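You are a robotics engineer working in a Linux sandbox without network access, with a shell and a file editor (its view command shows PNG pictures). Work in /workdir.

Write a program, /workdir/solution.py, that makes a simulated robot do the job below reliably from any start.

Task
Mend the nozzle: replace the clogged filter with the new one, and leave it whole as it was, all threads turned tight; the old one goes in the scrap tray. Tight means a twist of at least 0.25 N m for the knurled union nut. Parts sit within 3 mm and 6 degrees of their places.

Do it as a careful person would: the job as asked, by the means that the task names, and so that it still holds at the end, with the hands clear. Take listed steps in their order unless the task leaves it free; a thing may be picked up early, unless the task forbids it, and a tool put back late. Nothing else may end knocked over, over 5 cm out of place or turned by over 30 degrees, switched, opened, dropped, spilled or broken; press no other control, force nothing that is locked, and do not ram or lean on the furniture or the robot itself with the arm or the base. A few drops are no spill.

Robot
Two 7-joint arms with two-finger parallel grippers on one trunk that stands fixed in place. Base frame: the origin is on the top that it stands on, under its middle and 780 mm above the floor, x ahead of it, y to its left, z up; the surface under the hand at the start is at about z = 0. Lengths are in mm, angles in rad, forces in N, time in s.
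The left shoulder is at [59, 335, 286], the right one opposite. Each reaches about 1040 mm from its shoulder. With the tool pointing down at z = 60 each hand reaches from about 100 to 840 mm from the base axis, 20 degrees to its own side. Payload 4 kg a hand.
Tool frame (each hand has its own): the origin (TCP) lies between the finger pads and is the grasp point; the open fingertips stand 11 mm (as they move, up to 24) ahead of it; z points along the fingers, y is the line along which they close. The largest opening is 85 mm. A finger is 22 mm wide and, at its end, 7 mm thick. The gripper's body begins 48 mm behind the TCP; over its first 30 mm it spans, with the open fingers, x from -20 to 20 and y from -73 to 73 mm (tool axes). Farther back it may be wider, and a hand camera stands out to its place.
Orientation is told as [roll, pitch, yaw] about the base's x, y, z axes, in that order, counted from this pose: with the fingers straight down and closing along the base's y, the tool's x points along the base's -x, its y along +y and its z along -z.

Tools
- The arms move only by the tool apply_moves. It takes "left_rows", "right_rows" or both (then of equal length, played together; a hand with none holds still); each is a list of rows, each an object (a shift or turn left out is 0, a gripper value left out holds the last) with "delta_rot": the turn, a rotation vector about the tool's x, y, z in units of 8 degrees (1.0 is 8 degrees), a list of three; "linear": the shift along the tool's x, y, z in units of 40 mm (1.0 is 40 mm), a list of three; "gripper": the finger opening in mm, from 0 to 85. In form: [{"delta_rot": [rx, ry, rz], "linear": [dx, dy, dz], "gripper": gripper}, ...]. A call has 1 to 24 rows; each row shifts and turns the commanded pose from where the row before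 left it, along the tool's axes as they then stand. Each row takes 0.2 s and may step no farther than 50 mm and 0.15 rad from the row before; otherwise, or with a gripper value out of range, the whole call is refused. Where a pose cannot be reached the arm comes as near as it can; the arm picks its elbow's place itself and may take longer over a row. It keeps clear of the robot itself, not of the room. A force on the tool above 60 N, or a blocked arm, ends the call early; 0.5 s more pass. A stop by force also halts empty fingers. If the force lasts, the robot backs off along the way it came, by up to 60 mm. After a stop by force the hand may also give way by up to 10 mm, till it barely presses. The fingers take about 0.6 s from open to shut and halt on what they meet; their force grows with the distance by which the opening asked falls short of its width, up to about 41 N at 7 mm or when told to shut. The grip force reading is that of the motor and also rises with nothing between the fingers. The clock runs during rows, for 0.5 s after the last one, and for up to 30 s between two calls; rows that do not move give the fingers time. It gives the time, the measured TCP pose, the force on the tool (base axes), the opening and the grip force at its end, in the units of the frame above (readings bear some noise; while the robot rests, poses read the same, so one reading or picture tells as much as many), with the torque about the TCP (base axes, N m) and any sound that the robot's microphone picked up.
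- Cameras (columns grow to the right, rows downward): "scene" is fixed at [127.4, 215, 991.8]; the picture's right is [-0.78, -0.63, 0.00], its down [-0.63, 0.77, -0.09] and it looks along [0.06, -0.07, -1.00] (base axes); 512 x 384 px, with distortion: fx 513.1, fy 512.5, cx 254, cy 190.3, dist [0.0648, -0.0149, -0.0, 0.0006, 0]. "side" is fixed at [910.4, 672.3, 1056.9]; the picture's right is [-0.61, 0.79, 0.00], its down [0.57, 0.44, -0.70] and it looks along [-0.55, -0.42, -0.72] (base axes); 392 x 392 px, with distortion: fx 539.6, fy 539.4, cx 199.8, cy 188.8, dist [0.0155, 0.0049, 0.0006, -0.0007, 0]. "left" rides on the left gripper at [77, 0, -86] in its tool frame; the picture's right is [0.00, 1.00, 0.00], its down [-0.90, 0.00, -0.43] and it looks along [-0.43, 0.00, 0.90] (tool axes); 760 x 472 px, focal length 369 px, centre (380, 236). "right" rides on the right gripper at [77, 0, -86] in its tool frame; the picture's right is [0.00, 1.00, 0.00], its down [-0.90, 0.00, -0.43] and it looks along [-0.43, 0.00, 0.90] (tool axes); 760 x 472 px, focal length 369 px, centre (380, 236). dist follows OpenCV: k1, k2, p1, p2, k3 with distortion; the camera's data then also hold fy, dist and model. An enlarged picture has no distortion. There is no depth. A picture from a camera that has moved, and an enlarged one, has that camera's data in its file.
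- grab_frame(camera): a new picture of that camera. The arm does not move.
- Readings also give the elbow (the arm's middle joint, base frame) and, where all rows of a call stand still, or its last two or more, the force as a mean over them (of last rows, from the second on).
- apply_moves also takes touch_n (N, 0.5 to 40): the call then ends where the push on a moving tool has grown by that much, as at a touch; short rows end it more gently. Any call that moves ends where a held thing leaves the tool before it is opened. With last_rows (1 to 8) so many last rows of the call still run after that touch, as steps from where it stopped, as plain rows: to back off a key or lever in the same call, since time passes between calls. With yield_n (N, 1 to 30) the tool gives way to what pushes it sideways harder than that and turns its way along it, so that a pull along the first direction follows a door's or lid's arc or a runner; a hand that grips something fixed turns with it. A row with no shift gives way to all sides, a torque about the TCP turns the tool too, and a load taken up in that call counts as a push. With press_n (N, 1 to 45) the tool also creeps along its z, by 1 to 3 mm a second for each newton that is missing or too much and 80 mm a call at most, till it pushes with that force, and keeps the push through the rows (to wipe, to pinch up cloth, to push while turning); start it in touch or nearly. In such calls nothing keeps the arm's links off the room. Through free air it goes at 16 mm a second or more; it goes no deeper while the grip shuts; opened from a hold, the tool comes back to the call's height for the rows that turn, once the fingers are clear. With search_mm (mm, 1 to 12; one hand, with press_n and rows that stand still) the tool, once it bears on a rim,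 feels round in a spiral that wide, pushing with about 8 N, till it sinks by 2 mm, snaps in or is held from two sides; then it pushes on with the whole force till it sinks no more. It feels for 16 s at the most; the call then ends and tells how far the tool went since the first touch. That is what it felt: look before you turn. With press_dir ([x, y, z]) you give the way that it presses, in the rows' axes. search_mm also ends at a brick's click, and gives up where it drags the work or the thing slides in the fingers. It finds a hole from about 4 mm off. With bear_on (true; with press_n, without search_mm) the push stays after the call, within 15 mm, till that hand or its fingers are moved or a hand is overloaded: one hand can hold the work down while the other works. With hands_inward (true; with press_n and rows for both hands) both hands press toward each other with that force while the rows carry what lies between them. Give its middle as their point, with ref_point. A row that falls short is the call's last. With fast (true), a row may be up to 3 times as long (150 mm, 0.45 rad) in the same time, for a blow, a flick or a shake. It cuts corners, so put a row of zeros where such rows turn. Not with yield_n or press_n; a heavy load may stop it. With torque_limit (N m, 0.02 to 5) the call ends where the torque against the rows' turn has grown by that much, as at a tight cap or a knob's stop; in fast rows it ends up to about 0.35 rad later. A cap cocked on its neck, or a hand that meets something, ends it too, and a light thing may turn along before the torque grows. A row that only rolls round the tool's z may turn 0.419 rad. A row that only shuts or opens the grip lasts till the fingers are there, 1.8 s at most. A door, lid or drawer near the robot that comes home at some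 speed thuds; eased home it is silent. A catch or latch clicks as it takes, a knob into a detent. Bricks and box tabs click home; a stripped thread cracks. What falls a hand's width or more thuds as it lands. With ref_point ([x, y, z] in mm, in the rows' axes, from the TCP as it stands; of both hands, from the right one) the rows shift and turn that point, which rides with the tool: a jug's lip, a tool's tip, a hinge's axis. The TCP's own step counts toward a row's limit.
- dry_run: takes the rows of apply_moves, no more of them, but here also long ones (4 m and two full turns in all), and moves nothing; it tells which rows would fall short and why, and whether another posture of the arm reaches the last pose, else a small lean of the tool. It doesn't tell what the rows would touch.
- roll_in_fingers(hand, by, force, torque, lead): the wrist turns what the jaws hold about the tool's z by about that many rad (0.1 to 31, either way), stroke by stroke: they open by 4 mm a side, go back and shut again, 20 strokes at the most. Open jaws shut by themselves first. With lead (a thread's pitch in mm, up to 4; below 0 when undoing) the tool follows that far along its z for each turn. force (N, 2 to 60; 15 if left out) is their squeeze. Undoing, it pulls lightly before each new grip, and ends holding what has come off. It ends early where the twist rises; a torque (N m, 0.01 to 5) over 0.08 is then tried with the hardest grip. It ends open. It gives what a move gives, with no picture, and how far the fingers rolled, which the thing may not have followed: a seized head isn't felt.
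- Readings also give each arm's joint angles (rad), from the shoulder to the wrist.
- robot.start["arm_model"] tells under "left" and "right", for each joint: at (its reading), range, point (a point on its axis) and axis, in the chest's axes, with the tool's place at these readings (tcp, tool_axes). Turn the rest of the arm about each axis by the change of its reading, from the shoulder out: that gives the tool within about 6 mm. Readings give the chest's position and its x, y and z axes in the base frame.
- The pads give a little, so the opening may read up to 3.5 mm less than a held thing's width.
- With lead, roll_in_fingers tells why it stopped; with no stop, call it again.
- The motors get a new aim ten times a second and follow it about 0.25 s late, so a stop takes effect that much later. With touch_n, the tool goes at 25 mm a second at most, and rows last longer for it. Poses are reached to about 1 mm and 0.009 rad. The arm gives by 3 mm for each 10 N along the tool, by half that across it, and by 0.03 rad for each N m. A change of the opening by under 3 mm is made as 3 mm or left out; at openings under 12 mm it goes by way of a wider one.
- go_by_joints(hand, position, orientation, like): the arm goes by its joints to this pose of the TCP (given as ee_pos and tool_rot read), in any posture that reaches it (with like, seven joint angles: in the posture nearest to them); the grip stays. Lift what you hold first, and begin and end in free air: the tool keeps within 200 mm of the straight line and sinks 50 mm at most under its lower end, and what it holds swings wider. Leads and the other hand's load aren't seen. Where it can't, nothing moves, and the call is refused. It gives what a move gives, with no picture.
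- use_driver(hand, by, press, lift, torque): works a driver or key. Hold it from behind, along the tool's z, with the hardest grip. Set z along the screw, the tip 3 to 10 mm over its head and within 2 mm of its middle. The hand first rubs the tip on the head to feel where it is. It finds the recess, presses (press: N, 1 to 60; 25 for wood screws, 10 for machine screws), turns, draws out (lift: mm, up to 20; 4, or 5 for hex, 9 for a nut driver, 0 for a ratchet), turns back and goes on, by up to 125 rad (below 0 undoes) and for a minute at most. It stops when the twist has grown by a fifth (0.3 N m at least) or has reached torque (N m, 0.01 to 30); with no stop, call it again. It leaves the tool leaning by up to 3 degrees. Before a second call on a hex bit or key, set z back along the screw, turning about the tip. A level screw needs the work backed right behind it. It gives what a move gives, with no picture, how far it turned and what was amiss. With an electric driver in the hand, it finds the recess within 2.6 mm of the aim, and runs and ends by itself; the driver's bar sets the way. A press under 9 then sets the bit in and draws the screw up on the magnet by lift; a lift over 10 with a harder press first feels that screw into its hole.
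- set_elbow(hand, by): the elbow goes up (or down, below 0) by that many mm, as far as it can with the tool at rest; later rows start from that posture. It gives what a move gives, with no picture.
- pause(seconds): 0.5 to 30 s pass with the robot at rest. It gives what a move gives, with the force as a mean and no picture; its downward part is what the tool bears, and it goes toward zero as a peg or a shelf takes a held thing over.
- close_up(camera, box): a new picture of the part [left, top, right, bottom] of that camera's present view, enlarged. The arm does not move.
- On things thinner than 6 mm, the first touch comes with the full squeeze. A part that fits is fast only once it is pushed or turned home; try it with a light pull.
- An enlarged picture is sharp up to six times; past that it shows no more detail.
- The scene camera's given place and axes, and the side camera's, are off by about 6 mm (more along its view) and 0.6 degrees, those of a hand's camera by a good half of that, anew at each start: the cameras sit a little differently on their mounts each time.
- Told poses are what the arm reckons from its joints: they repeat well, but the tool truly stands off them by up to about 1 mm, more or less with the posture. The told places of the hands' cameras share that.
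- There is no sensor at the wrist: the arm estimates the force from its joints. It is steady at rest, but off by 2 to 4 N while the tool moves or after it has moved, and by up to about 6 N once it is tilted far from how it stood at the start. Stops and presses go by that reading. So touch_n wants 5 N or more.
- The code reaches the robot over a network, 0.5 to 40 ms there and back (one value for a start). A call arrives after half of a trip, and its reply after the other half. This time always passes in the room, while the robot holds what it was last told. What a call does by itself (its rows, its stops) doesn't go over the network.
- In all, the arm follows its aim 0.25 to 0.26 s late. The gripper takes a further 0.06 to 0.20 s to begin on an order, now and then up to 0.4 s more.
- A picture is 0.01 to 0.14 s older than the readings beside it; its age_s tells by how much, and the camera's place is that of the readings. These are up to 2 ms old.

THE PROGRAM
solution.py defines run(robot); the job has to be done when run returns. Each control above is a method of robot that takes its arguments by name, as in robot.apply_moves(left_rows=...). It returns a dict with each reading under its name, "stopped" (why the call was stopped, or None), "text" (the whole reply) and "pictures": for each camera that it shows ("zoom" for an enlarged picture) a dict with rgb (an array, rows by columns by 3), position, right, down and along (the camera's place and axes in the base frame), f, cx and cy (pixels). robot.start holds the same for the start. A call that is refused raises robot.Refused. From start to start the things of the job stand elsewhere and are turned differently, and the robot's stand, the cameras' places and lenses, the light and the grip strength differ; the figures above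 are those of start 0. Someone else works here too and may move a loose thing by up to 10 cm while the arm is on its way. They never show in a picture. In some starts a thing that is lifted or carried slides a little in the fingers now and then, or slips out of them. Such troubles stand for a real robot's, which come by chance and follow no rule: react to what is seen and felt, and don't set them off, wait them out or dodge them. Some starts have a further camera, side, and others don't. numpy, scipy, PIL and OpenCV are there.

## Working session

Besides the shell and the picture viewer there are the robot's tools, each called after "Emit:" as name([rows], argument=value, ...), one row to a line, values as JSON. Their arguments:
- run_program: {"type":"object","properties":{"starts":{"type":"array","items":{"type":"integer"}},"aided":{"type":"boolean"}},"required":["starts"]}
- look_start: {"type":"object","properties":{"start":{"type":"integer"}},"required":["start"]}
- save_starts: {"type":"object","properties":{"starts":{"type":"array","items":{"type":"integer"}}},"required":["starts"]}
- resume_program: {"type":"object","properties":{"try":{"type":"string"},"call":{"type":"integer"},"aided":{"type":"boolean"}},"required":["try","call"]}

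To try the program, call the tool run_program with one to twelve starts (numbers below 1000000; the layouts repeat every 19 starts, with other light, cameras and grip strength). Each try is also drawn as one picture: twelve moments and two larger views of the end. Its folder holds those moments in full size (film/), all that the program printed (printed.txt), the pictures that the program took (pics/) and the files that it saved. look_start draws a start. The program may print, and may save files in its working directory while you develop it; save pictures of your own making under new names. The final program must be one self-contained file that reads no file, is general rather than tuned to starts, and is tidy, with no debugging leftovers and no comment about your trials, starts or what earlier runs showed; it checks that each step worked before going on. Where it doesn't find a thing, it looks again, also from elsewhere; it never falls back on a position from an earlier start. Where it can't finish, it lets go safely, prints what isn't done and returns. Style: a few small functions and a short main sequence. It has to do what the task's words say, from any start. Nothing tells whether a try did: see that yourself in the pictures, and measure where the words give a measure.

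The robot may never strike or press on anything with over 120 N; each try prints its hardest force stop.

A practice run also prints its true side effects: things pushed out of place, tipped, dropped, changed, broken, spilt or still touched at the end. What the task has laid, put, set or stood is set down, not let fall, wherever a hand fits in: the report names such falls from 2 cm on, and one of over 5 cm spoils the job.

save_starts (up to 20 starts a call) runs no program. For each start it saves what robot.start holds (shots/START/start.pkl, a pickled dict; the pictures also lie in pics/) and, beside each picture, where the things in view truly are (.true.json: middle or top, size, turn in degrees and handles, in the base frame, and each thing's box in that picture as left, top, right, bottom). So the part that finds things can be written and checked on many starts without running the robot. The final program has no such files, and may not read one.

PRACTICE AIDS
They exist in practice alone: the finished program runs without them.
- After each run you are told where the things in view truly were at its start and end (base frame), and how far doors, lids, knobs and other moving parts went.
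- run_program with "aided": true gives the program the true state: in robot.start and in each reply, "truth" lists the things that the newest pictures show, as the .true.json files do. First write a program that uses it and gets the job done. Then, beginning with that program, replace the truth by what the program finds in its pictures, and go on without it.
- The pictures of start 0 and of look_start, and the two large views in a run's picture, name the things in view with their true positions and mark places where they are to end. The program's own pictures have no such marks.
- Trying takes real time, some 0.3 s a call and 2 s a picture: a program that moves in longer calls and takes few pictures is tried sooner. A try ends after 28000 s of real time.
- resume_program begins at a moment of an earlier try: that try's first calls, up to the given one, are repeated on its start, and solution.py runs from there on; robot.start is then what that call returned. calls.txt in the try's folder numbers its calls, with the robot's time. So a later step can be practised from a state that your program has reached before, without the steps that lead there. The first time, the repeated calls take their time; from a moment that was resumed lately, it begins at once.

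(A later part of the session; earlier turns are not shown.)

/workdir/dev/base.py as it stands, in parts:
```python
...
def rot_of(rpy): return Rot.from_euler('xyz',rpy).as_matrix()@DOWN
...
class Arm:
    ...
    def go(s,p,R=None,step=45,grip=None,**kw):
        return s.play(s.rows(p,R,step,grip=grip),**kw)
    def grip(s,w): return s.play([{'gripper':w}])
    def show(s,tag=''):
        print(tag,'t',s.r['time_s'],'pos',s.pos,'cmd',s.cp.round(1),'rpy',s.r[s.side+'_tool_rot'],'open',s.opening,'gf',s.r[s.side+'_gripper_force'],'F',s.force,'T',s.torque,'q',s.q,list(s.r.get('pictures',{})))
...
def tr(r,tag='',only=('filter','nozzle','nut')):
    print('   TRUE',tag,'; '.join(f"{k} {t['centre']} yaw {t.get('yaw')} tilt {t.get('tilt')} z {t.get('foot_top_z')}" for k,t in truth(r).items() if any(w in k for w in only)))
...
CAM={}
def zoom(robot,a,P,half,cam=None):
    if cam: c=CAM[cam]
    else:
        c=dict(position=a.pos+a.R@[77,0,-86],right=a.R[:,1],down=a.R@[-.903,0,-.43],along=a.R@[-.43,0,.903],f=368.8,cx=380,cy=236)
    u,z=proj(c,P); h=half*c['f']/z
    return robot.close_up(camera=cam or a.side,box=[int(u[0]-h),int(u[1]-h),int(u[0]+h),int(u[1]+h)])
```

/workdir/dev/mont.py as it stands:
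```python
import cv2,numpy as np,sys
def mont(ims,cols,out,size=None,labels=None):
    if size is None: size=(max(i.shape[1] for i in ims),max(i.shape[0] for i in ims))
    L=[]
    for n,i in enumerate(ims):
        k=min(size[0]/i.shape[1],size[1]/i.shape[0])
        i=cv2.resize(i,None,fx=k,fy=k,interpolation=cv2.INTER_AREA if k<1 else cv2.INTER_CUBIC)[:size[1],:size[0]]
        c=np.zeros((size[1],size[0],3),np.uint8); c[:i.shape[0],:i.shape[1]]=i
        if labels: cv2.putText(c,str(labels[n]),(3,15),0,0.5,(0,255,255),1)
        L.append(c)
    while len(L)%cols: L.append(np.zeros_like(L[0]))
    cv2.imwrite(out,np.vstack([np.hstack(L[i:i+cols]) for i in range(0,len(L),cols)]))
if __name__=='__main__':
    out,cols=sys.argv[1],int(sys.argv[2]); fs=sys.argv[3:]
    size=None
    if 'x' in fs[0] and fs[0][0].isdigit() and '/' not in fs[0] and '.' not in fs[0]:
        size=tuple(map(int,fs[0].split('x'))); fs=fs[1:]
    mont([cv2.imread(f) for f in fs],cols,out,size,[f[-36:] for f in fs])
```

Emit:
resume_program(try="runs/004_start0", call=39, aided=true)

```text
start 0: the program ran to its end; ended at 92 s after 14 calls; force stops 0; side effects: nz head is still touched; picture: runs/006_start0/film.png
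truly, at the start (base frame, mm): nozzle holder middle [198.0, 192.0, 32.0], turned -137.0 degrees; new filter middle [218.0, 335.0, 27.0], turned -78.0 degrees; nozzle tip middle [198.0, 192.0, 93.0], turned -137.0 degrees; knurled union nut middle [198.0, 192.0, 65.0], turned -137.0 degrees; scrap tray top [355.0, 282.0, 4.0], turned -149.0 degrees; first left bristle tips middle [483.0, -31.0, 148.0], slid to -0.0 (shut 0.0, open 28.0); first near bristle tips middle [464.0, -56.0, 147.0], slid to -0.0 (shut 0.0, open 28.0); second left bristle tips middle [517.0, -35.0, 148.0], slid to -0.0 (shut 0.0, open 28.0); second near bristle tips middle [464.0, -88.0, 147.0], slid to -0.0 (shut 0.0, open 28.0); first left bristle tuft middle [483.0, -31.0, 116.0], turned to 0.0 degrees (shut 0.0, open 50.0); first near bristle tuft middle [464.0, -56.0, 115.0], turned to 0.0 degrees (shut 0.0, open 50.0); far nipper jaw middle [517.0, -82.0, 171.0], turned to 7.0 degrees (shut 0.0, open 7.0); second left bristle tuft middle [517.0, -35.0, 116.0], turned to 0.0 degrees (shut 0.0, open 50.0); second near bristle tuft middle [464.0, -88.0, 115.0], turned to -0.0 degrees (shut 0.0, open 50.0); first far bristle tips middle [546.0, -50.0, 148.0], slid to -0.0 (shut 0.0, open 28.0); second far bristle tips middle [552.0, -81.0, 148.0], slid to -0.0 (shut 0.0, open 28.0)
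truly, at the end (base frame, mm): nozzle holder middle [198.0, 192.0, 32.0], turned -136.0 degrees; new filter middle [218.0, 335.0, 27.0], turned -78.0 degrees; nozzle tip middle [198.0, 192.0, 122.0], turned -138.0 degrees; knurled union nut middle [198.0, 191.0, 94.0], turned -84.0 degrees; clogged filter middle [198.0, 192.0, 71.0], turned -137.0 degrees; scrap tray top [355.0, 282.0, 4.0], turned -149.0 degrees; filter stand middle [218.0, 335.0, 7.0], turned -78.0 degrees; orange tray middle [355.0, 282.0, 14.0], turned -149.0 degrees; reject bin middle [360.0, 590.0, 30.0], turned -90.0 degrees; raw component middle [468.0, 187.0, 7.0], turned -83.0 degrees; parts scale tare button middle [514.0, 495.0, 19.0], slid to -0.0 (shut 0.0, open 2.0); raw component middle [468.0, 135.0, 7.0], turned -89.0 degrees; batch card middle [235.0, -85.0, 0.0], turned -87.0 degrees; good bin middle [360.0, 460.0, 30.0], turned -88.0 degrees; raw component middle [468.0, 83.0, 7.0], turned -83.0 degrees; parts scale middle [600.0, 550.0, 9.0], turned -90.0 degrees
truly, parts that move: first left bristle tips slides from 0 (shut) to 28 (open) mm: -0 at the start, -0 to -0 on the way, -0 at the end; first near bristle tips slides from 0 (shut) to 28 (open) mm: -0 at the start, -0 to -0 on the way, -0 at the end; second left bristle tips slides from 0 (shut) to 28 (open) mm: -0 at the start, -0 to -0 on the way, -0 at the end; second near bristle tips slides from 0 (shut) to 28 (open) mm: -0 at the start, -0 to -0 on the way, -0 at the end; first left bristle tuft turns from 0 (shut) to 50 (open) degrees: 0 at the start, 0 to 0 on the way, 0 at the end; first near bristle tuft turns from 0 (shut) to 50 (open) degrees: 0 at the start, 0 to 0 on the way, 0 at the end; far nipper jaw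 turns from 0 (shut) to 7 (open) degrees: 7 at the start, 7 to 7 on the way, 7 at the end; second left bristle tuft turns from 0 (shut) to 50 (open) degrees: 0 at the start, 0 to 0 on the way, 0 at the end
```

```bash
cd /workdir; d=$(ls -d runs/* | tail -1); echo $d; cat $d/log.txt | sed 's/ q \[.*//' | cut -c1-300
```

```text
runs/006_start0
 t 83.3 pos [197.7 191.4 108.5] cmd [198. 192. 109.] rpy [0.005, -0.005, 2.002] open 50.4 gf 0.1 F [-0.9 -1.6 -0.2] T [ 0.32 -0.12 -0.08]
grip t 84.4 pos [197.6 191.5 108.8] cmd [198. 192. 109.] rpy [0.003, -0.005, 2.002] open 23.5 gf 41.6 F [-1.  -1.6 -0.3] T [ 0.31 -0.17 -0.1 ]
lift t 85.3 pos [198.4 191.7 110.9] cmd [198. 192. 112.] rpy [0.005, -0.004, 2.002] open 23.5 gf 40.1 F [-0.4 -1.1 -3. ] T [ 0.31 -0.1  -0.11]
   TRUE  nozzle holder [198.0, 192.0, 32.0] yaw -136.0 tilt 0 z [0.0, 64.0]; nozzle tip [198.0, 192.0, 95.0] yaw -137.0 tilt 0 z [66.0, 123.0]; knurled union nut [198.0, 191.0, 73.0] yaw -84.0 tilt 0 z [62.0, 84.0]
   TEXT ["right joints allow a turn about the tool's z of: [6.283, 0.0]"]
lift t 86.0 pos [197.7 191.7 114.2] cmd [198. 192. 115.] rpy [0.003, -0.005, 2.002] open 23.5 gf 41.2 F [-0.1 -0.7 -2.2] T [ 0.07 -0.1   0.06]
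   TRUE  nozzle holder [198.0, 192.0, 32.0] yaw -136.0 tilt 0 z [0.0, 64.0]; nozzle tip [198.0, 192.0, 98.0] yaw -137.0 tilt 0 z [69.0, 127.0]; knurled union nut [198.0, 191.0, 73.0] yaw -84.0 tilt 0 z [62.0, 84.0]
   TEXT ["right joints allow a turn about the tool's z of: [6.283, 0.0]"]
lift t 86.7 pos [198.1 191.5 116.7] cmd [198. 192. 118.] rpy [0.003, -0.005, 2.002] open 23.5 gf 40.3 F [-0.3 -1.2 -3.1] T [ 0.18 -0.22 -0.02]
   TRUE  nozzle holder [198.0, 192.0, 32.0] yaw -136.0 tilt 0 z [0.0, 64.0]; nozzle tip [198.0, 192.0, 101.0] yaw -137.0 tilt 0 z [72.0, 129.0]; knurled union nut [198.0, 191.0, 73.0] yaw -84.0 tilt 0 z [62.0, 84.0]
   TEXT ["right joints allow a turn about the tool's z of: [6.283, 0.0]"]
lift t 87.4 pos [197.9 191.5 120.1] cmd [198. 192. 121.] rpy [0.005, -0.005, 2.002] open 23.3 gf 40.4 F [-0.1 -0.3 -5.3] T [-0.04 -0.07 -0.11]
   TRUE  nozzle holder [198.0, 192.0, 32.0] yaw -136.0 tilt 0 z [0.0, 64.0]; nozzle tip [198.0, 192.0, 104.0] yaw -137.0 tilt 0 z [75.0, 133.0]; knurled union nut [198.0, 192.0, 76.0] yaw -84.0 tilt 0 z [65.0, 87.0]
   TEXT ["right joints allow a turn about the tool's z of: [6.283, 0.0]"]
lift t 88.2 pos [197.7 191.3 122.6] cmd [198. 192. 124.] rpy [0.005, -0.004, 2.002] open 23.3 gf 40.5 F [-0.4 -0.6 -2.6] T [ 0.13 -0.26  0.12]
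   TRUE  nozzle holder [198.0, 192.0, 32.0] yaw -136.0 tilt 0 z [0.0, 64.0]; nozzle tip [198.0, 192.0, 106.0] yaw -137.0 tilt 0 z [78.0, 135.0]; knurled union nut [198.0, 191.0, 79.0] yaw -84.0 tilt 0 z [67.0, 90.0]
   TEXT ["right joints allow a turn about the tool's z of: [6.283, 0.0]"]
lift t 88.9 pos [197.9 191.5 126.4] cmd [198. 192. 127.] rpy [0.005, -0.004, 2.002] open 23.3 gf 40.8 F [ 0.9 -1.  -4.1] T [0.28 0.   0.03]
   TRUE  nozzle holder [198.0, 192.0, 32.0] yaw -136.0 tilt 0 z [0.0, 64.0]; nozzle tip [198.0, 192.0, 110.0] yaw -137.0 tilt 0 z [81.0, 139.0]; knurled union nut [198.0, 192.0, 82.0] yaw -84.0 tilt 0 z [71.0, 94.0]
   TEXT ["right joints allow a turn about the tool's z of: [6.283, 0.0]"]
lift t 89.6 pos [198.1 191.6 129.2] cmd [198. 192. 130.] rpy [0.003, -0.005, 2.002] open 23.3 gf 40.4 F [ 0.6 -0.9 -3.2] T [ 0.22 -0.01  0.04]
   TRUE  nozzle holder [198.0, 192.0, 32.0] yaw -136.0 tilt 0 z [0.0, 64.0]; nozzle tip [198.0, 192.0, 113.0] yaw -137.0 tilt 0 z [85.0, 142.0]; knurled union nut [198.0, 192.0, 85.0] yaw -84.0 tilt 0 z [74.0, 97.0]
   TEXT ["right joints allow a turn about the tool's z of: [6.283, 0.0]"]
lift t 90.3 pos [198.1 191.5 132.7] cmd [198. 192. 133.] rpy [0.005, -0.005, 2.002] open 23.3 gf 41.0 F [-0.8 -1.6 -4.5] T [ 0.28 -0.21  0.03]
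   TRUE  nozzle holder [198.0, 192.0, 32.0] yaw -136.0 tilt 0 z [0.0, 64.0]; nozzle tip [198.0, 192.0, 117.0] yaw -138.0 tilt 0 z [88.0, 145.0]; knurled union nut [198.0, 192.0, 89.0] yaw -84.0 tilt 0 z [78.0, 100.0]
   TEXT ["right joints allow a turn about the tool's z of: [6.283, 0.0]"]
lift t 91.0 pos [198.1 191.2 135.1] cmd [198. 192. 136.] rpy [0.005, -0.004, 2.002] open 23.3 gf 40.7 F [ 0.  -1.6 -4.1] T [ 0.34 -0.11 -0.02]
   TRUE  nozzle holder [198.0, 192.0, 32.0] yaw -136.0 tilt 0 z [0.0, 64.0]; nozzle tip [198.0, 191.0, 119.0] yaw -138.0 tilt 0 z [90.0, 148.0]; knurled union nut [198.0, 191.0, 91.0] yaw -84.0 tilt 0 z [80.0, 102.0]
   TEXT ["right joints allow a turn about the tool's z of: [6.283, 0.0]"]
lift t 91.8 pos [198.4 191.1 137.9] cmd [198. 192. 139.] rpy [0.005, -0.004, 2.002] open 23.3 gf 40.7 F [ 0.4 -0.9 -3.3] T [ 0.23 -0.01  0.05]
   TRUE  nozzle holder [198.0, 192.0, 32.0] yaw -136.0 tilt 0 z [0.0, 64.0]; nozzle tip [198.0, 192.0, 122.0] yaw -138.0 tilt 0 z [93.0, 150.0]; knurled union nut [198.0, 191.0, 94.0] yaw -84.0 tilt 0 z [83.0, 105.0]
   TEXT ["right joints allow a turn about the tool's z of: [6.283, 0.0]"]
   TRUE  nozzle holder [198.0, 192.0, 32.0] yaw -136.0 tilt 0 z [0.0, 64.0]; new filter [218.0, 335.0, 27.0] yaw -78.0 tilt 0 z [4.0, 50.0]; nozzle tip [198.0, 192.0, 122.0] yaw -138.0 tilt 0 z [93.0, 150.0]; knurled union nut [198.0, 191.0, 94.0] yaw -84.0 tilt 0 z [83.0, 105.0]; clogged filter [19
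```

```bash
cd /workdir; cat > dev/e6.py <<'E'
def run(robot):
    a=Arm(robot,'right')
    r=robot.grab_frame(camera='side'); CAM['side']=r['pictures']['side']
    n=np.array([198.,192,0]); Z=np.array([0,0,1.])
    Y=lambda y: rot_of([0,0,y])
    O=('nut','tip','clog')
    for k in range(3):
        a.grip(50)
        a.go(n+109*Z,Y(2.0),grip=50); a.show()
        a.grip(0); a.show('grip')
        for z in range(125,190,8):
            a.go(n+z*Z); a.show('lift'); tr(a.r,only=O)
            if a.opening<5: break
        else: break
    tr(zoom(robot,a,n+100*Z,75,'side'),only=O)
    tr(robot.grab_frame(camera='right'),only=O)
    p=np.array([260.,60,0])
    a.go(p+185*Z,step=25); a.go(p+70*Z,step=25); a.show('over')
    tr(zoom(robot,a,n+60*Z,65,'side'),only=O)
    for z in (56,50,46,44,42):
        a.go(p+z*Z,touch_n=8); a.show('down'); tr(a.r,only=O)
    a.grip(50); a.go(p+100*Z); a.show()
    tr(zoom(robot,a,p+30*Z,45),only=O)
    a.go(p+150*Z,grip=85); a.go(n+130*Z); a.show()
    tr(zoom(robot,a,n+70*Z,40),only=O)
    R=Y(2.0)@Rot.from_rotvec([0,-0.7,0]).as_matrix()
    a.go(n+70*Z-R[:,2]*60,R); a.show('tilt')
    tr(zoom(robot,a,n+70*Z,45),only=O)
    a.go(n+130*Z,Y(2.0),grip=40); a.go(n+92*Z); a.grip(0); a.show('old')
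    for z in (105,120,135,150): a.go(n+z*Z); a.show('lift'); tr(a.r,only=O)
    tr(zoom(robot,a,n+90*Z,65,'side'),only=O)
    tr(zoom(robot,a,n+110*Z,55),only=O)
    a.go(n+150*Z+[30,0,0]-a.R[:,0]*30)
    tr(zoom(robot,a,n+64*Z,30),only=O)
E
cat dev/base.py dev/e6.py > solution.py
```

```text
(no output)
```

Emit:
resume_program(try="runs/004_start0", call=39, aided=true)

```text
start 0: the program ran to its end; ended at 115 s after 42 calls; force stops 0; side effects: nz old is still touched; picture: runs/007_start0/film.png
truly, at the start (base frame, mm): nozzle holder middle [198.0, 192.0, 32.0], turned -137.0 degrees; new filter middle [218.0, 335.0, 27.0], turned -78.0 degrees; nozzle tip middle [198.0, 192.0, 93.0], turned -137.0 degrees; knurled union nut middle [198.0, 192.0, 65.0], turned -137.0 degrees; scrap tray top [355.0, 282.0, 4.0], turned -149.0 degrees; first left bristle tips middle [483.0, -31.0, 148.0], slid to -0.0 (shut 0.0, open 28.0); first near bristle tips middle [464.0, -56.0, 147.0], slid to -0.0 (shut 0.0, open 28.0); second left bristle tips middle [517.0, -35.0, 148.0], slid to -0.0 (shut 0.0, open 28.0); second near bristle tips middle [464.0, -88.0, 147.0], slid to -0.0 (shut 0.0, open 28.0); first left bristle tuft middle [483.0, -31.0, 116.0], turned to 0.0 degrees (shut 0.0, open 50.0); first near bristle tuft middle [464.0, -56.0, 115.0], turned to 0.0 degrees (shut 0.0, open 50.0); far nipper jaw middle [517.0, -82.0, 171.0], turned to 7.0 degrees (shut 0.0, open 7.0); second left bristle tuft middle [517.0, -35.0, 116.0], turned to 0.0 degrees (shut 0.0, open 50.0); second near bristle tuft middle [464.0, -88.0, 115.0], turned to -0.0 degrees (shut 0.0, open 50.0); first far bristle tips middle [546.0, -50.0, 148.0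], slid to -0.0 (shut 0.0, open 28.0); second far bristle tips middle [552.0, -81.0, 148.0], slid to -0.0 (shut 0.0, open 28.0)
truly, at the end (base frame, mm): nozzle holder middle [198.0, 192.0, 32.0], turned -136.0 degrees; new filter middle [218.0, 335.0, 27.0], turned -78.0 degrees; nozzle tip middle [259.0, 60.0, 29.0], turned -141.0 degrees; knurled union nut middle [260.0, 60.0, 11.0], turned -84.0 degrees; clogged filter middle [216.0, 218.0, 128.0], turned -137.0 degrees; scrap tray top [355.0, 282.0, 4.0], turned -149.0 degrees; filter stand middle [218.0, 335.0, 7.0], turned -78.0 degrees; orange tray middle [355.0, 282.0, 14.0], turned -149.0 degrees; raw component middle [468.0, 187.0, 7.0], turned -83.0 degrees; reject bin middle [360.0, 590.0, 30.0], turned -90.0 degrees; parts scale tare button middle [514.0, 495.0, 19.0], slid to -0.0 (shut 0.0, open 2.0); raw component middle [468.0, 135.0, 7.0], turned -89.0 degrees; good bin middle [360.0, 460.0, 30.0], turned -88.0 degrees; raw component middle [468.0, 83.0, 7.0], turned -83.0 degrees; parts scale middle [600.0, 550.0, 9.0], turned -90.0 degrees; parts tray middle [500.0, 135.0, 6.0], turned -90.0 degrees
truly, parts that move: first left bristle tips slides from 0 (shut) to 28 (open) mm: -0 at the start, -0 to -0 on the way, -0 at the end; first near bristle tips slides from 0 (shut) to 28 (open) mm: -0 at the start, -0 to -0 on the way, -0 at the end; second left bristle tips slides from 0 (shut) to 28 (open) mm: -0 at the start, -0 to -0 on the way, -0 at the end; second near bristle tips slides from 0 (shut) to 28 (open) mm: -0 at the start, -0 to -0 on the way, -0 at the end; first left bristle tuft turns from 0 (shut) to 50 (open) degrees: 0 at the start, 0 to 0 on the way, 0 at the end; first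 near bristle tuft turns from 0 (shut) to 50 (open) degrees: 0 at the start, 0 to 0 on the way, 0 at the end; far nipper jaw turns from 0 (shut) to 7 (open) degrees: 7 at the start, 7 to 7 on the way, 7 at the end; second left bristle tuft turns from 0 (shut) to 50 (open) degrees: 0 at the start, 0 to 0 on the way, 0 at the end
```

```bash
cd /workdir; d=$(ls -d runs/* | tail -1); echo $d; cat $d/log.txt | sed 's/ T \[.*//;s/rpy \[[^]]*\]//' | cut -c1-300;  python3 dev/mont.py /tmp/a.png 3 640x420 $(ls $d/pics/*.png | grep -v -e 000_ -e _side)
```

```text
runs/007_start0
 t 84.2 pos [197.9 191.4 108.5] cmd [198. 192. 109.]  open 50.4 gf 0.1 F [-1.  -2.4 -1.2]
grip t 85.3 pos [197.6 191.3 108.2] cmd [198. 192. 109.]  open 23.5 gf 40.1 F [-1.3 -2.8 -0.9]
lift t 86.1 pos [198.1 191.2 123.6] cmd [198. 192. 125.]  open 23.5 gf 41.2 F [-1.  -0.4 -3.8]
   TRUE  nozzle tip [198.0, 192.0, 108.0] yaw -137.0 tilt 0 z [79.0, 137.0]; knurled union nut [198.0, 191.0, 80.0] yaw -84.0 tilt 0 z [69.0, 91.0]
lift t 86.8 pos [197.5 191.5 132.5] cmd [198. 192. 133.]  open 23.5 gf 40.7 F [-0.8 -0.7 -2.7]
   TRUE  nozzle tip [197.0, 192.0, 117.0] yaw -137.0 tilt 0 z [88.0, 145.0]; knurled union nut [198.0, 192.0, 89.0] yaw -84.0 tilt 0 z [78.0, 100.0]
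lift t 87.5 pos [198.5 191.7 139.9] cmd [198. 192. 141.]  open 23.5 gf 41.0 F [ 0.5 -1.6 -3. ]
   TRUE  nozzle tip [198.0, 192.0, 124.0] yaw -137.0 tilt 0 z [96.0, 153.0]; knurled union nut [199.0, 192.0, 96.0] yaw -84.0 tilt 0 z [85.0, 107.0]
lift t 88.2 pos [198.2 191.4 148. ] cmd [198. 192. 149.]  open 23.5 gf 41.0 F [ 0.5 -0.9 -3.7]
   TRUE  nozzle tip [198.0, 192.0, 133.0] yaw -137.0 tilt 0 z [104.0, 161.0]; knurled union nut [198.0, 191.0, 105.0] yaw -84.0 tilt 0 z [94.0, 116.0]
lift t 88.9 pos [198.5 191.3 156.9] cmd [198. 192. 157.]  open 23.5 gf 40.8 F [ 0.7 -0.3 -4.5]
   TRUE  nozzle tip [198.0, 192.0, 141.0] yaw -137.0 tilt 0 z [112.0, 170.0]; knurled union nut [199.0, 191.0, 113.0] yaw -84.0 tilt 0 z [102.0, 124.0]
lift t 89.7 pos [198.5 191.4 164.5] cmd [198. 192. 165.]  open 23.5 gf 40.5 F [-0.4 -0.9 -1.8]
   TRUE  nozzle tip [198.0, 192.0, 149.0] yaw -137.0 tilt 0 z [120.0, 177.0]; knurled union nut [199.0, 191.0, 121.0] yaw -84.0 tilt 0 z [110.0, 132.0]
lift t 90.4 pos [198.3 191.5 171.7] cmd [198. 192. 173.]  open 23.5 gf 40.6 F [-2.3 -1.2 -3.5]
   TRUE  nozzle tip [198.0, 192.0, 156.0] yaw -137.0 tilt 0 z [128.0, 185.0]; knurled union nut [199.0, 191.0, 128.0] yaw -84.0 tilt 0 z [117.0, 139.0]
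lift t 91.1 pos [198.2 191.6 180. ] cmd [198. 192. 181.]  open 23.5 gf 40.8 F [ 1.5 -0.2 -2.9]
   TRUE  nozzle tip [198.0, 192.0, 164.0] yaw -137.0 tilt 0 z [136.0, 193.0]; knurled union nut [198.0, 192.0, 137.0] yaw -84.0 tilt 0 z [126.0, 148.0]
lift t 91.8 pos [197.9 191.3 188.3] cmd [198. 192. 189.]  open 23.5 gf 41.4 F [-0.7 -1.  -3.1]
   TRUE  nozzle tip [198.0, 192.0, 173.0] yaw -137.0 tilt 0 z [144.0, 201.0]; knurled union nut [198.0, 191.0, 145.0] yaw -84.0 tilt 0 z [134.0, 156.0]
   TRUE  nozzle tip [198.0, 192.0, 173.0] yaw -137.0 tilt 0 z [144.0, 201.0]; knurled union nut [198.0, 191.0, 145.0] yaw -84.0 tilt 0 z [134.0, 156.0]; clogged filter [198.0, 192.0, 71.0] yaw -136.0 tilt 0 z [48.0, 94.0]
   TRUE  nozzle tip [198.0, 192.0, 173.0] yaw -137.0 tilt 0 z [144.0, 201.0]; knurled union nut [198.0, 191.0, 145.0] yaw -84.0 tilt 0 z [134.0, 156.0]; clogged filter [198.0, 192.0, 71.0] yaw -136.0 tilt 0 z [48.0, 94.0]
over t 95.1 pos [259.7  59.8  68.4] cmd [260.  60.  70.]  open 23.5 gf 41.0 F [-0.2 -1.8 -0.2]
   TRUE  nozzle tip [259.0, 60.0, 53.0] yaw -137.0 tilt 0 z [24.0, 81.0]; knurled union nut [260.0, 60.0, 25.0] yaw -84.0 tilt 0 z [14.0, 36.0]; clogged filter [198.0, 192.0, 71.0] yaw -136.0 tilt 0 z [48.0, 94.0]
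down t 96.2 pos [259.9  59.7  54.5] cmd [260.  60.  56.]  open 23.5 gf 41.0 F [ 0.2 -0.6 -0.2]
   TRUE  nozzle tip [259.0, 60.0, 39.0] yaw -137.0 tilt 0 z [10.0, 67.0]; knurled union nut [260.0, 60.0, 11.0] yaw -84.0 tilt 0 z [0.0, 22.0]; clogged filter [198.0, 192.0, 71.0] yaw -136.0 tilt 0 z [48.0, 94.0]
down t 97.0 pos [259.7  59.7  49. ] cmd [260.  60.  50.]  open 23.3 gf 40.3 F [ 1.2 -2.   0.9]
   TRUE  nozzle tip [259.0, 60.0, 33.0] yaw -137.0 tilt 0 z [5.0, 62.0]; knurled union nut [260.0, 60.0, 11.0] yaw -84.0 tilt 0 z [0.0, 22.0]; clogged filter [198.0, 192.0, 71.0] yaw -136.0 tilt 0 z [48.0, 94.0]
down t 97.7 pos [259.8  59.5  45.9] cmd [260.  60.  46.]  open 23.3 gf 40.7 F [-0.7 -3.7  3.3]
   TRUE  nozzle tip [259.0, 60.0, 30.0] yaw -137.0 tilt 0 z [2.0, 59.0]; knurled union nut [260.0, 60.0, 11.0] yaw -84.0 tilt 0 z [0.0, 22.0]; clogged filter [198.0, 192.0, 71.0] yaw -136.0 tilt 0 z [48.0, 94.0]
down t 98.4 pos [259.7  59.5  45.9] cmd [260.  60.  44.]  open 23.3 gf 40.8 F [-1.1 -4.1  8.1]
   TRUE  nozzle tip [259.0, 60.0, 30.0] yaw -137.0 tilt 0 z [2.0, 59.0]; knurled union nut [260.0, 60.0, 11.0] yaw -84.0 tilt 0 z [0.0, 22.0]; clogged filter [198.0, 192.0, 71.0] yaw -136.0 tilt 0 z [48.0, 94.0]
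down t 99.1 pos [259.7  59.5  45.9] cmd [260.  60.  42.]  open 23.3 gf 40.9 F [-1.  -5.7 11.4]
   TRUE  nozzle tip [259.0, 60.0, 30.0] yaw -137.0 tilt 0 z [2.0, 59.0]; knurled union nut [260.0, 60.0, 11.0] yaw -84.0 tilt 0 z [0.0, 22.0]; clogged filter [198.0, 192.0, 71.0] yaw -136.0 tilt 0 z [48.0, 94.0]
 t 101.5 pos [260.1  59.8  99.2] cmd [260.  60. 100.]  open 49.7 gf 0.0 F [ 0.6 -0.9 -1.1]
   TRUE  nozzle tip [259.0, 60.0, 29.0] yaw -141.0 tilt 0 z [0.0, 57.0]; knurled union nut [260.0, 60.0, 11.0] yaw -84.0 tilt 0 z [0.0, 22.0]; clogged filter [198.0, 192.0, 71.0] yaw -136.0 tilt 0 z [48.0, 94.0]
 t 104.7 pos [198.4 191.5 130.1] cmd [198. 192. 130.]  open 85.2 gf 0.0 F [ 0.  -3.  -0.8]
   TRUE  nozzle tip [259.0, 60.0, 29.0] yaw -141.0 tilt 0 z [0.0, 57.0]; knurled union nut [260.0, 60.0, 11.0] yaw -84.0 tilt 0 z [0.0, 22.0]; clogged filter [198.0, 192.0, 71.0] yaw -136.0 tilt 0 z [48.0, 94.0]
tilt t 107.0 pos [213.3 156.9 114.4] cmd [214.1 156.9 115.9]  open 85.2 gf 0.1 F [ 1.  -1.6  1.2]
   TRUE  nozzle tip [259.0, 60.0, 29.0] yaw -141.0 tilt 0 z [0.0, 57.0]; knurled union nut [260.0, 60.0, 11.0] yaw -84.0 tilt 0 z [0.0, 22.0]; clogged filter [198.0, 192.0, 71.0] yaw -136.0 tilt 0 z [48.0, 94.0]
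old t 110.4 pos [197.3 191.9  91.2] cmd [198. 192.  92.]  open 16.1 gf 40.9 F [ 1.4 -1.   1.4]
lift t 111.1 pos [197.3 191.6 104.2] cmd [198. 192. 105.]  open 16.1 gf 40.6 F [ 0.4 -0.8 -1.7]
   TRUE  nozzle tip [259.0, 60.0, 29.0] yaw -141.0 tilt 0 z [0.0, 57.0]; knurled union nut [260.0, 60.0, 11.0] yaw -84.0 tilt 0 z [0.0, 22.0]; clogged filter [197.0, 191.0, 84.0] yaw -137.0 tilt 0 z [61.0, 107.0]
lift t 111.8 pos [197.3 192.1 119.1] cmd [198. 192. 120.]  open 16.1 gf 40.4 F [-0.2 -0.9 -1.9]
   TRUE  nozzle tip [259.0, 60.0, 29.0] yaw -141.0 tilt 0 z [0.0, 57.0]; knurled union nut [260.0, 60.0, 11.0] yaw -84.0 tilt 0 z [0.0, 22.0]; clogged filter [197.0, 192.0, 99.0] yaw -137.0 tilt 0 z [76.0, 122.0]
lift t 112.6 pos [197.2 191.7 134.2] cmd [198. 192. 135.]  open 16.1 gf 40.9 F [-1.2 -1.2 -0.9]
   TRUE  nozzle tip [259.0, 60.0, 29.0] yaw -141.0 tilt 0 z [0.0, 57.0]; knurled union nut [260.0, 60.0, 11.0] yaw -84.0 tilt 0 z [0.0, 22.0]; clogged filter [197.0, 191.0, 114.0] yaw -137.0 tilt 0 z [91.0, 137.0]
lift t 113.3 pos [197.1 192.1 149. ] cmd [198. 192. 150.]  open 16.1 gf 41.3 F [-0.4 -1.9 -1.3]
   TRUE  nozzle tip [259.0, 60.0, 29.0] yaw -141.0 tilt 0 z [0.0, 57.0]; knurled union nut [260.0, 60.0, 11.0] yaw -84.0 tilt 0 z [0.0, 22.0]; clogged filter [197.0, 192.0, 129.0] yaw -137.0 tilt 0 z [106.0, 152.0]
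   TRUE  nozzle tip [259.0, 60.0, 29.0] yaw -141.0 tilt 0 z [0.0, 57.0]; knurled union nut [260.0, 60.0, 11.0] yaw -84.0 tilt 0 z [0.0, 22.0]; clogged filter [197.0, 192.0, 129.0] yaw -137.0 tilt 0 z [106.0, 152.0]
   TRUE  nozzle tip [259.0, 60.0, 29.0] yaw -141.0 tilt 0 z [0.0, 57.0]; knurled union nut [260.0, 60.0, 11.0] yaw -84.0 tilt 0 z [0.0, 22.0]; clogged filter [197.0, 192.0, 129.0] yaw -137.0 tilt 0 z [106.0, 152.0]
   TRUE  nozzle tip [259.0, 60.0, 29.0] yaw -141.0 tilt 0 z [0.0, 57.0]; knurled union nut [260.0, 60.0, 11.0] yaw -84.0 tilt 0 z [0.0, 22.0]; clogged filter [216.0, 218.0, 128.0] yaw -137.0 tilt 0 z [105.0, 151.0]
```

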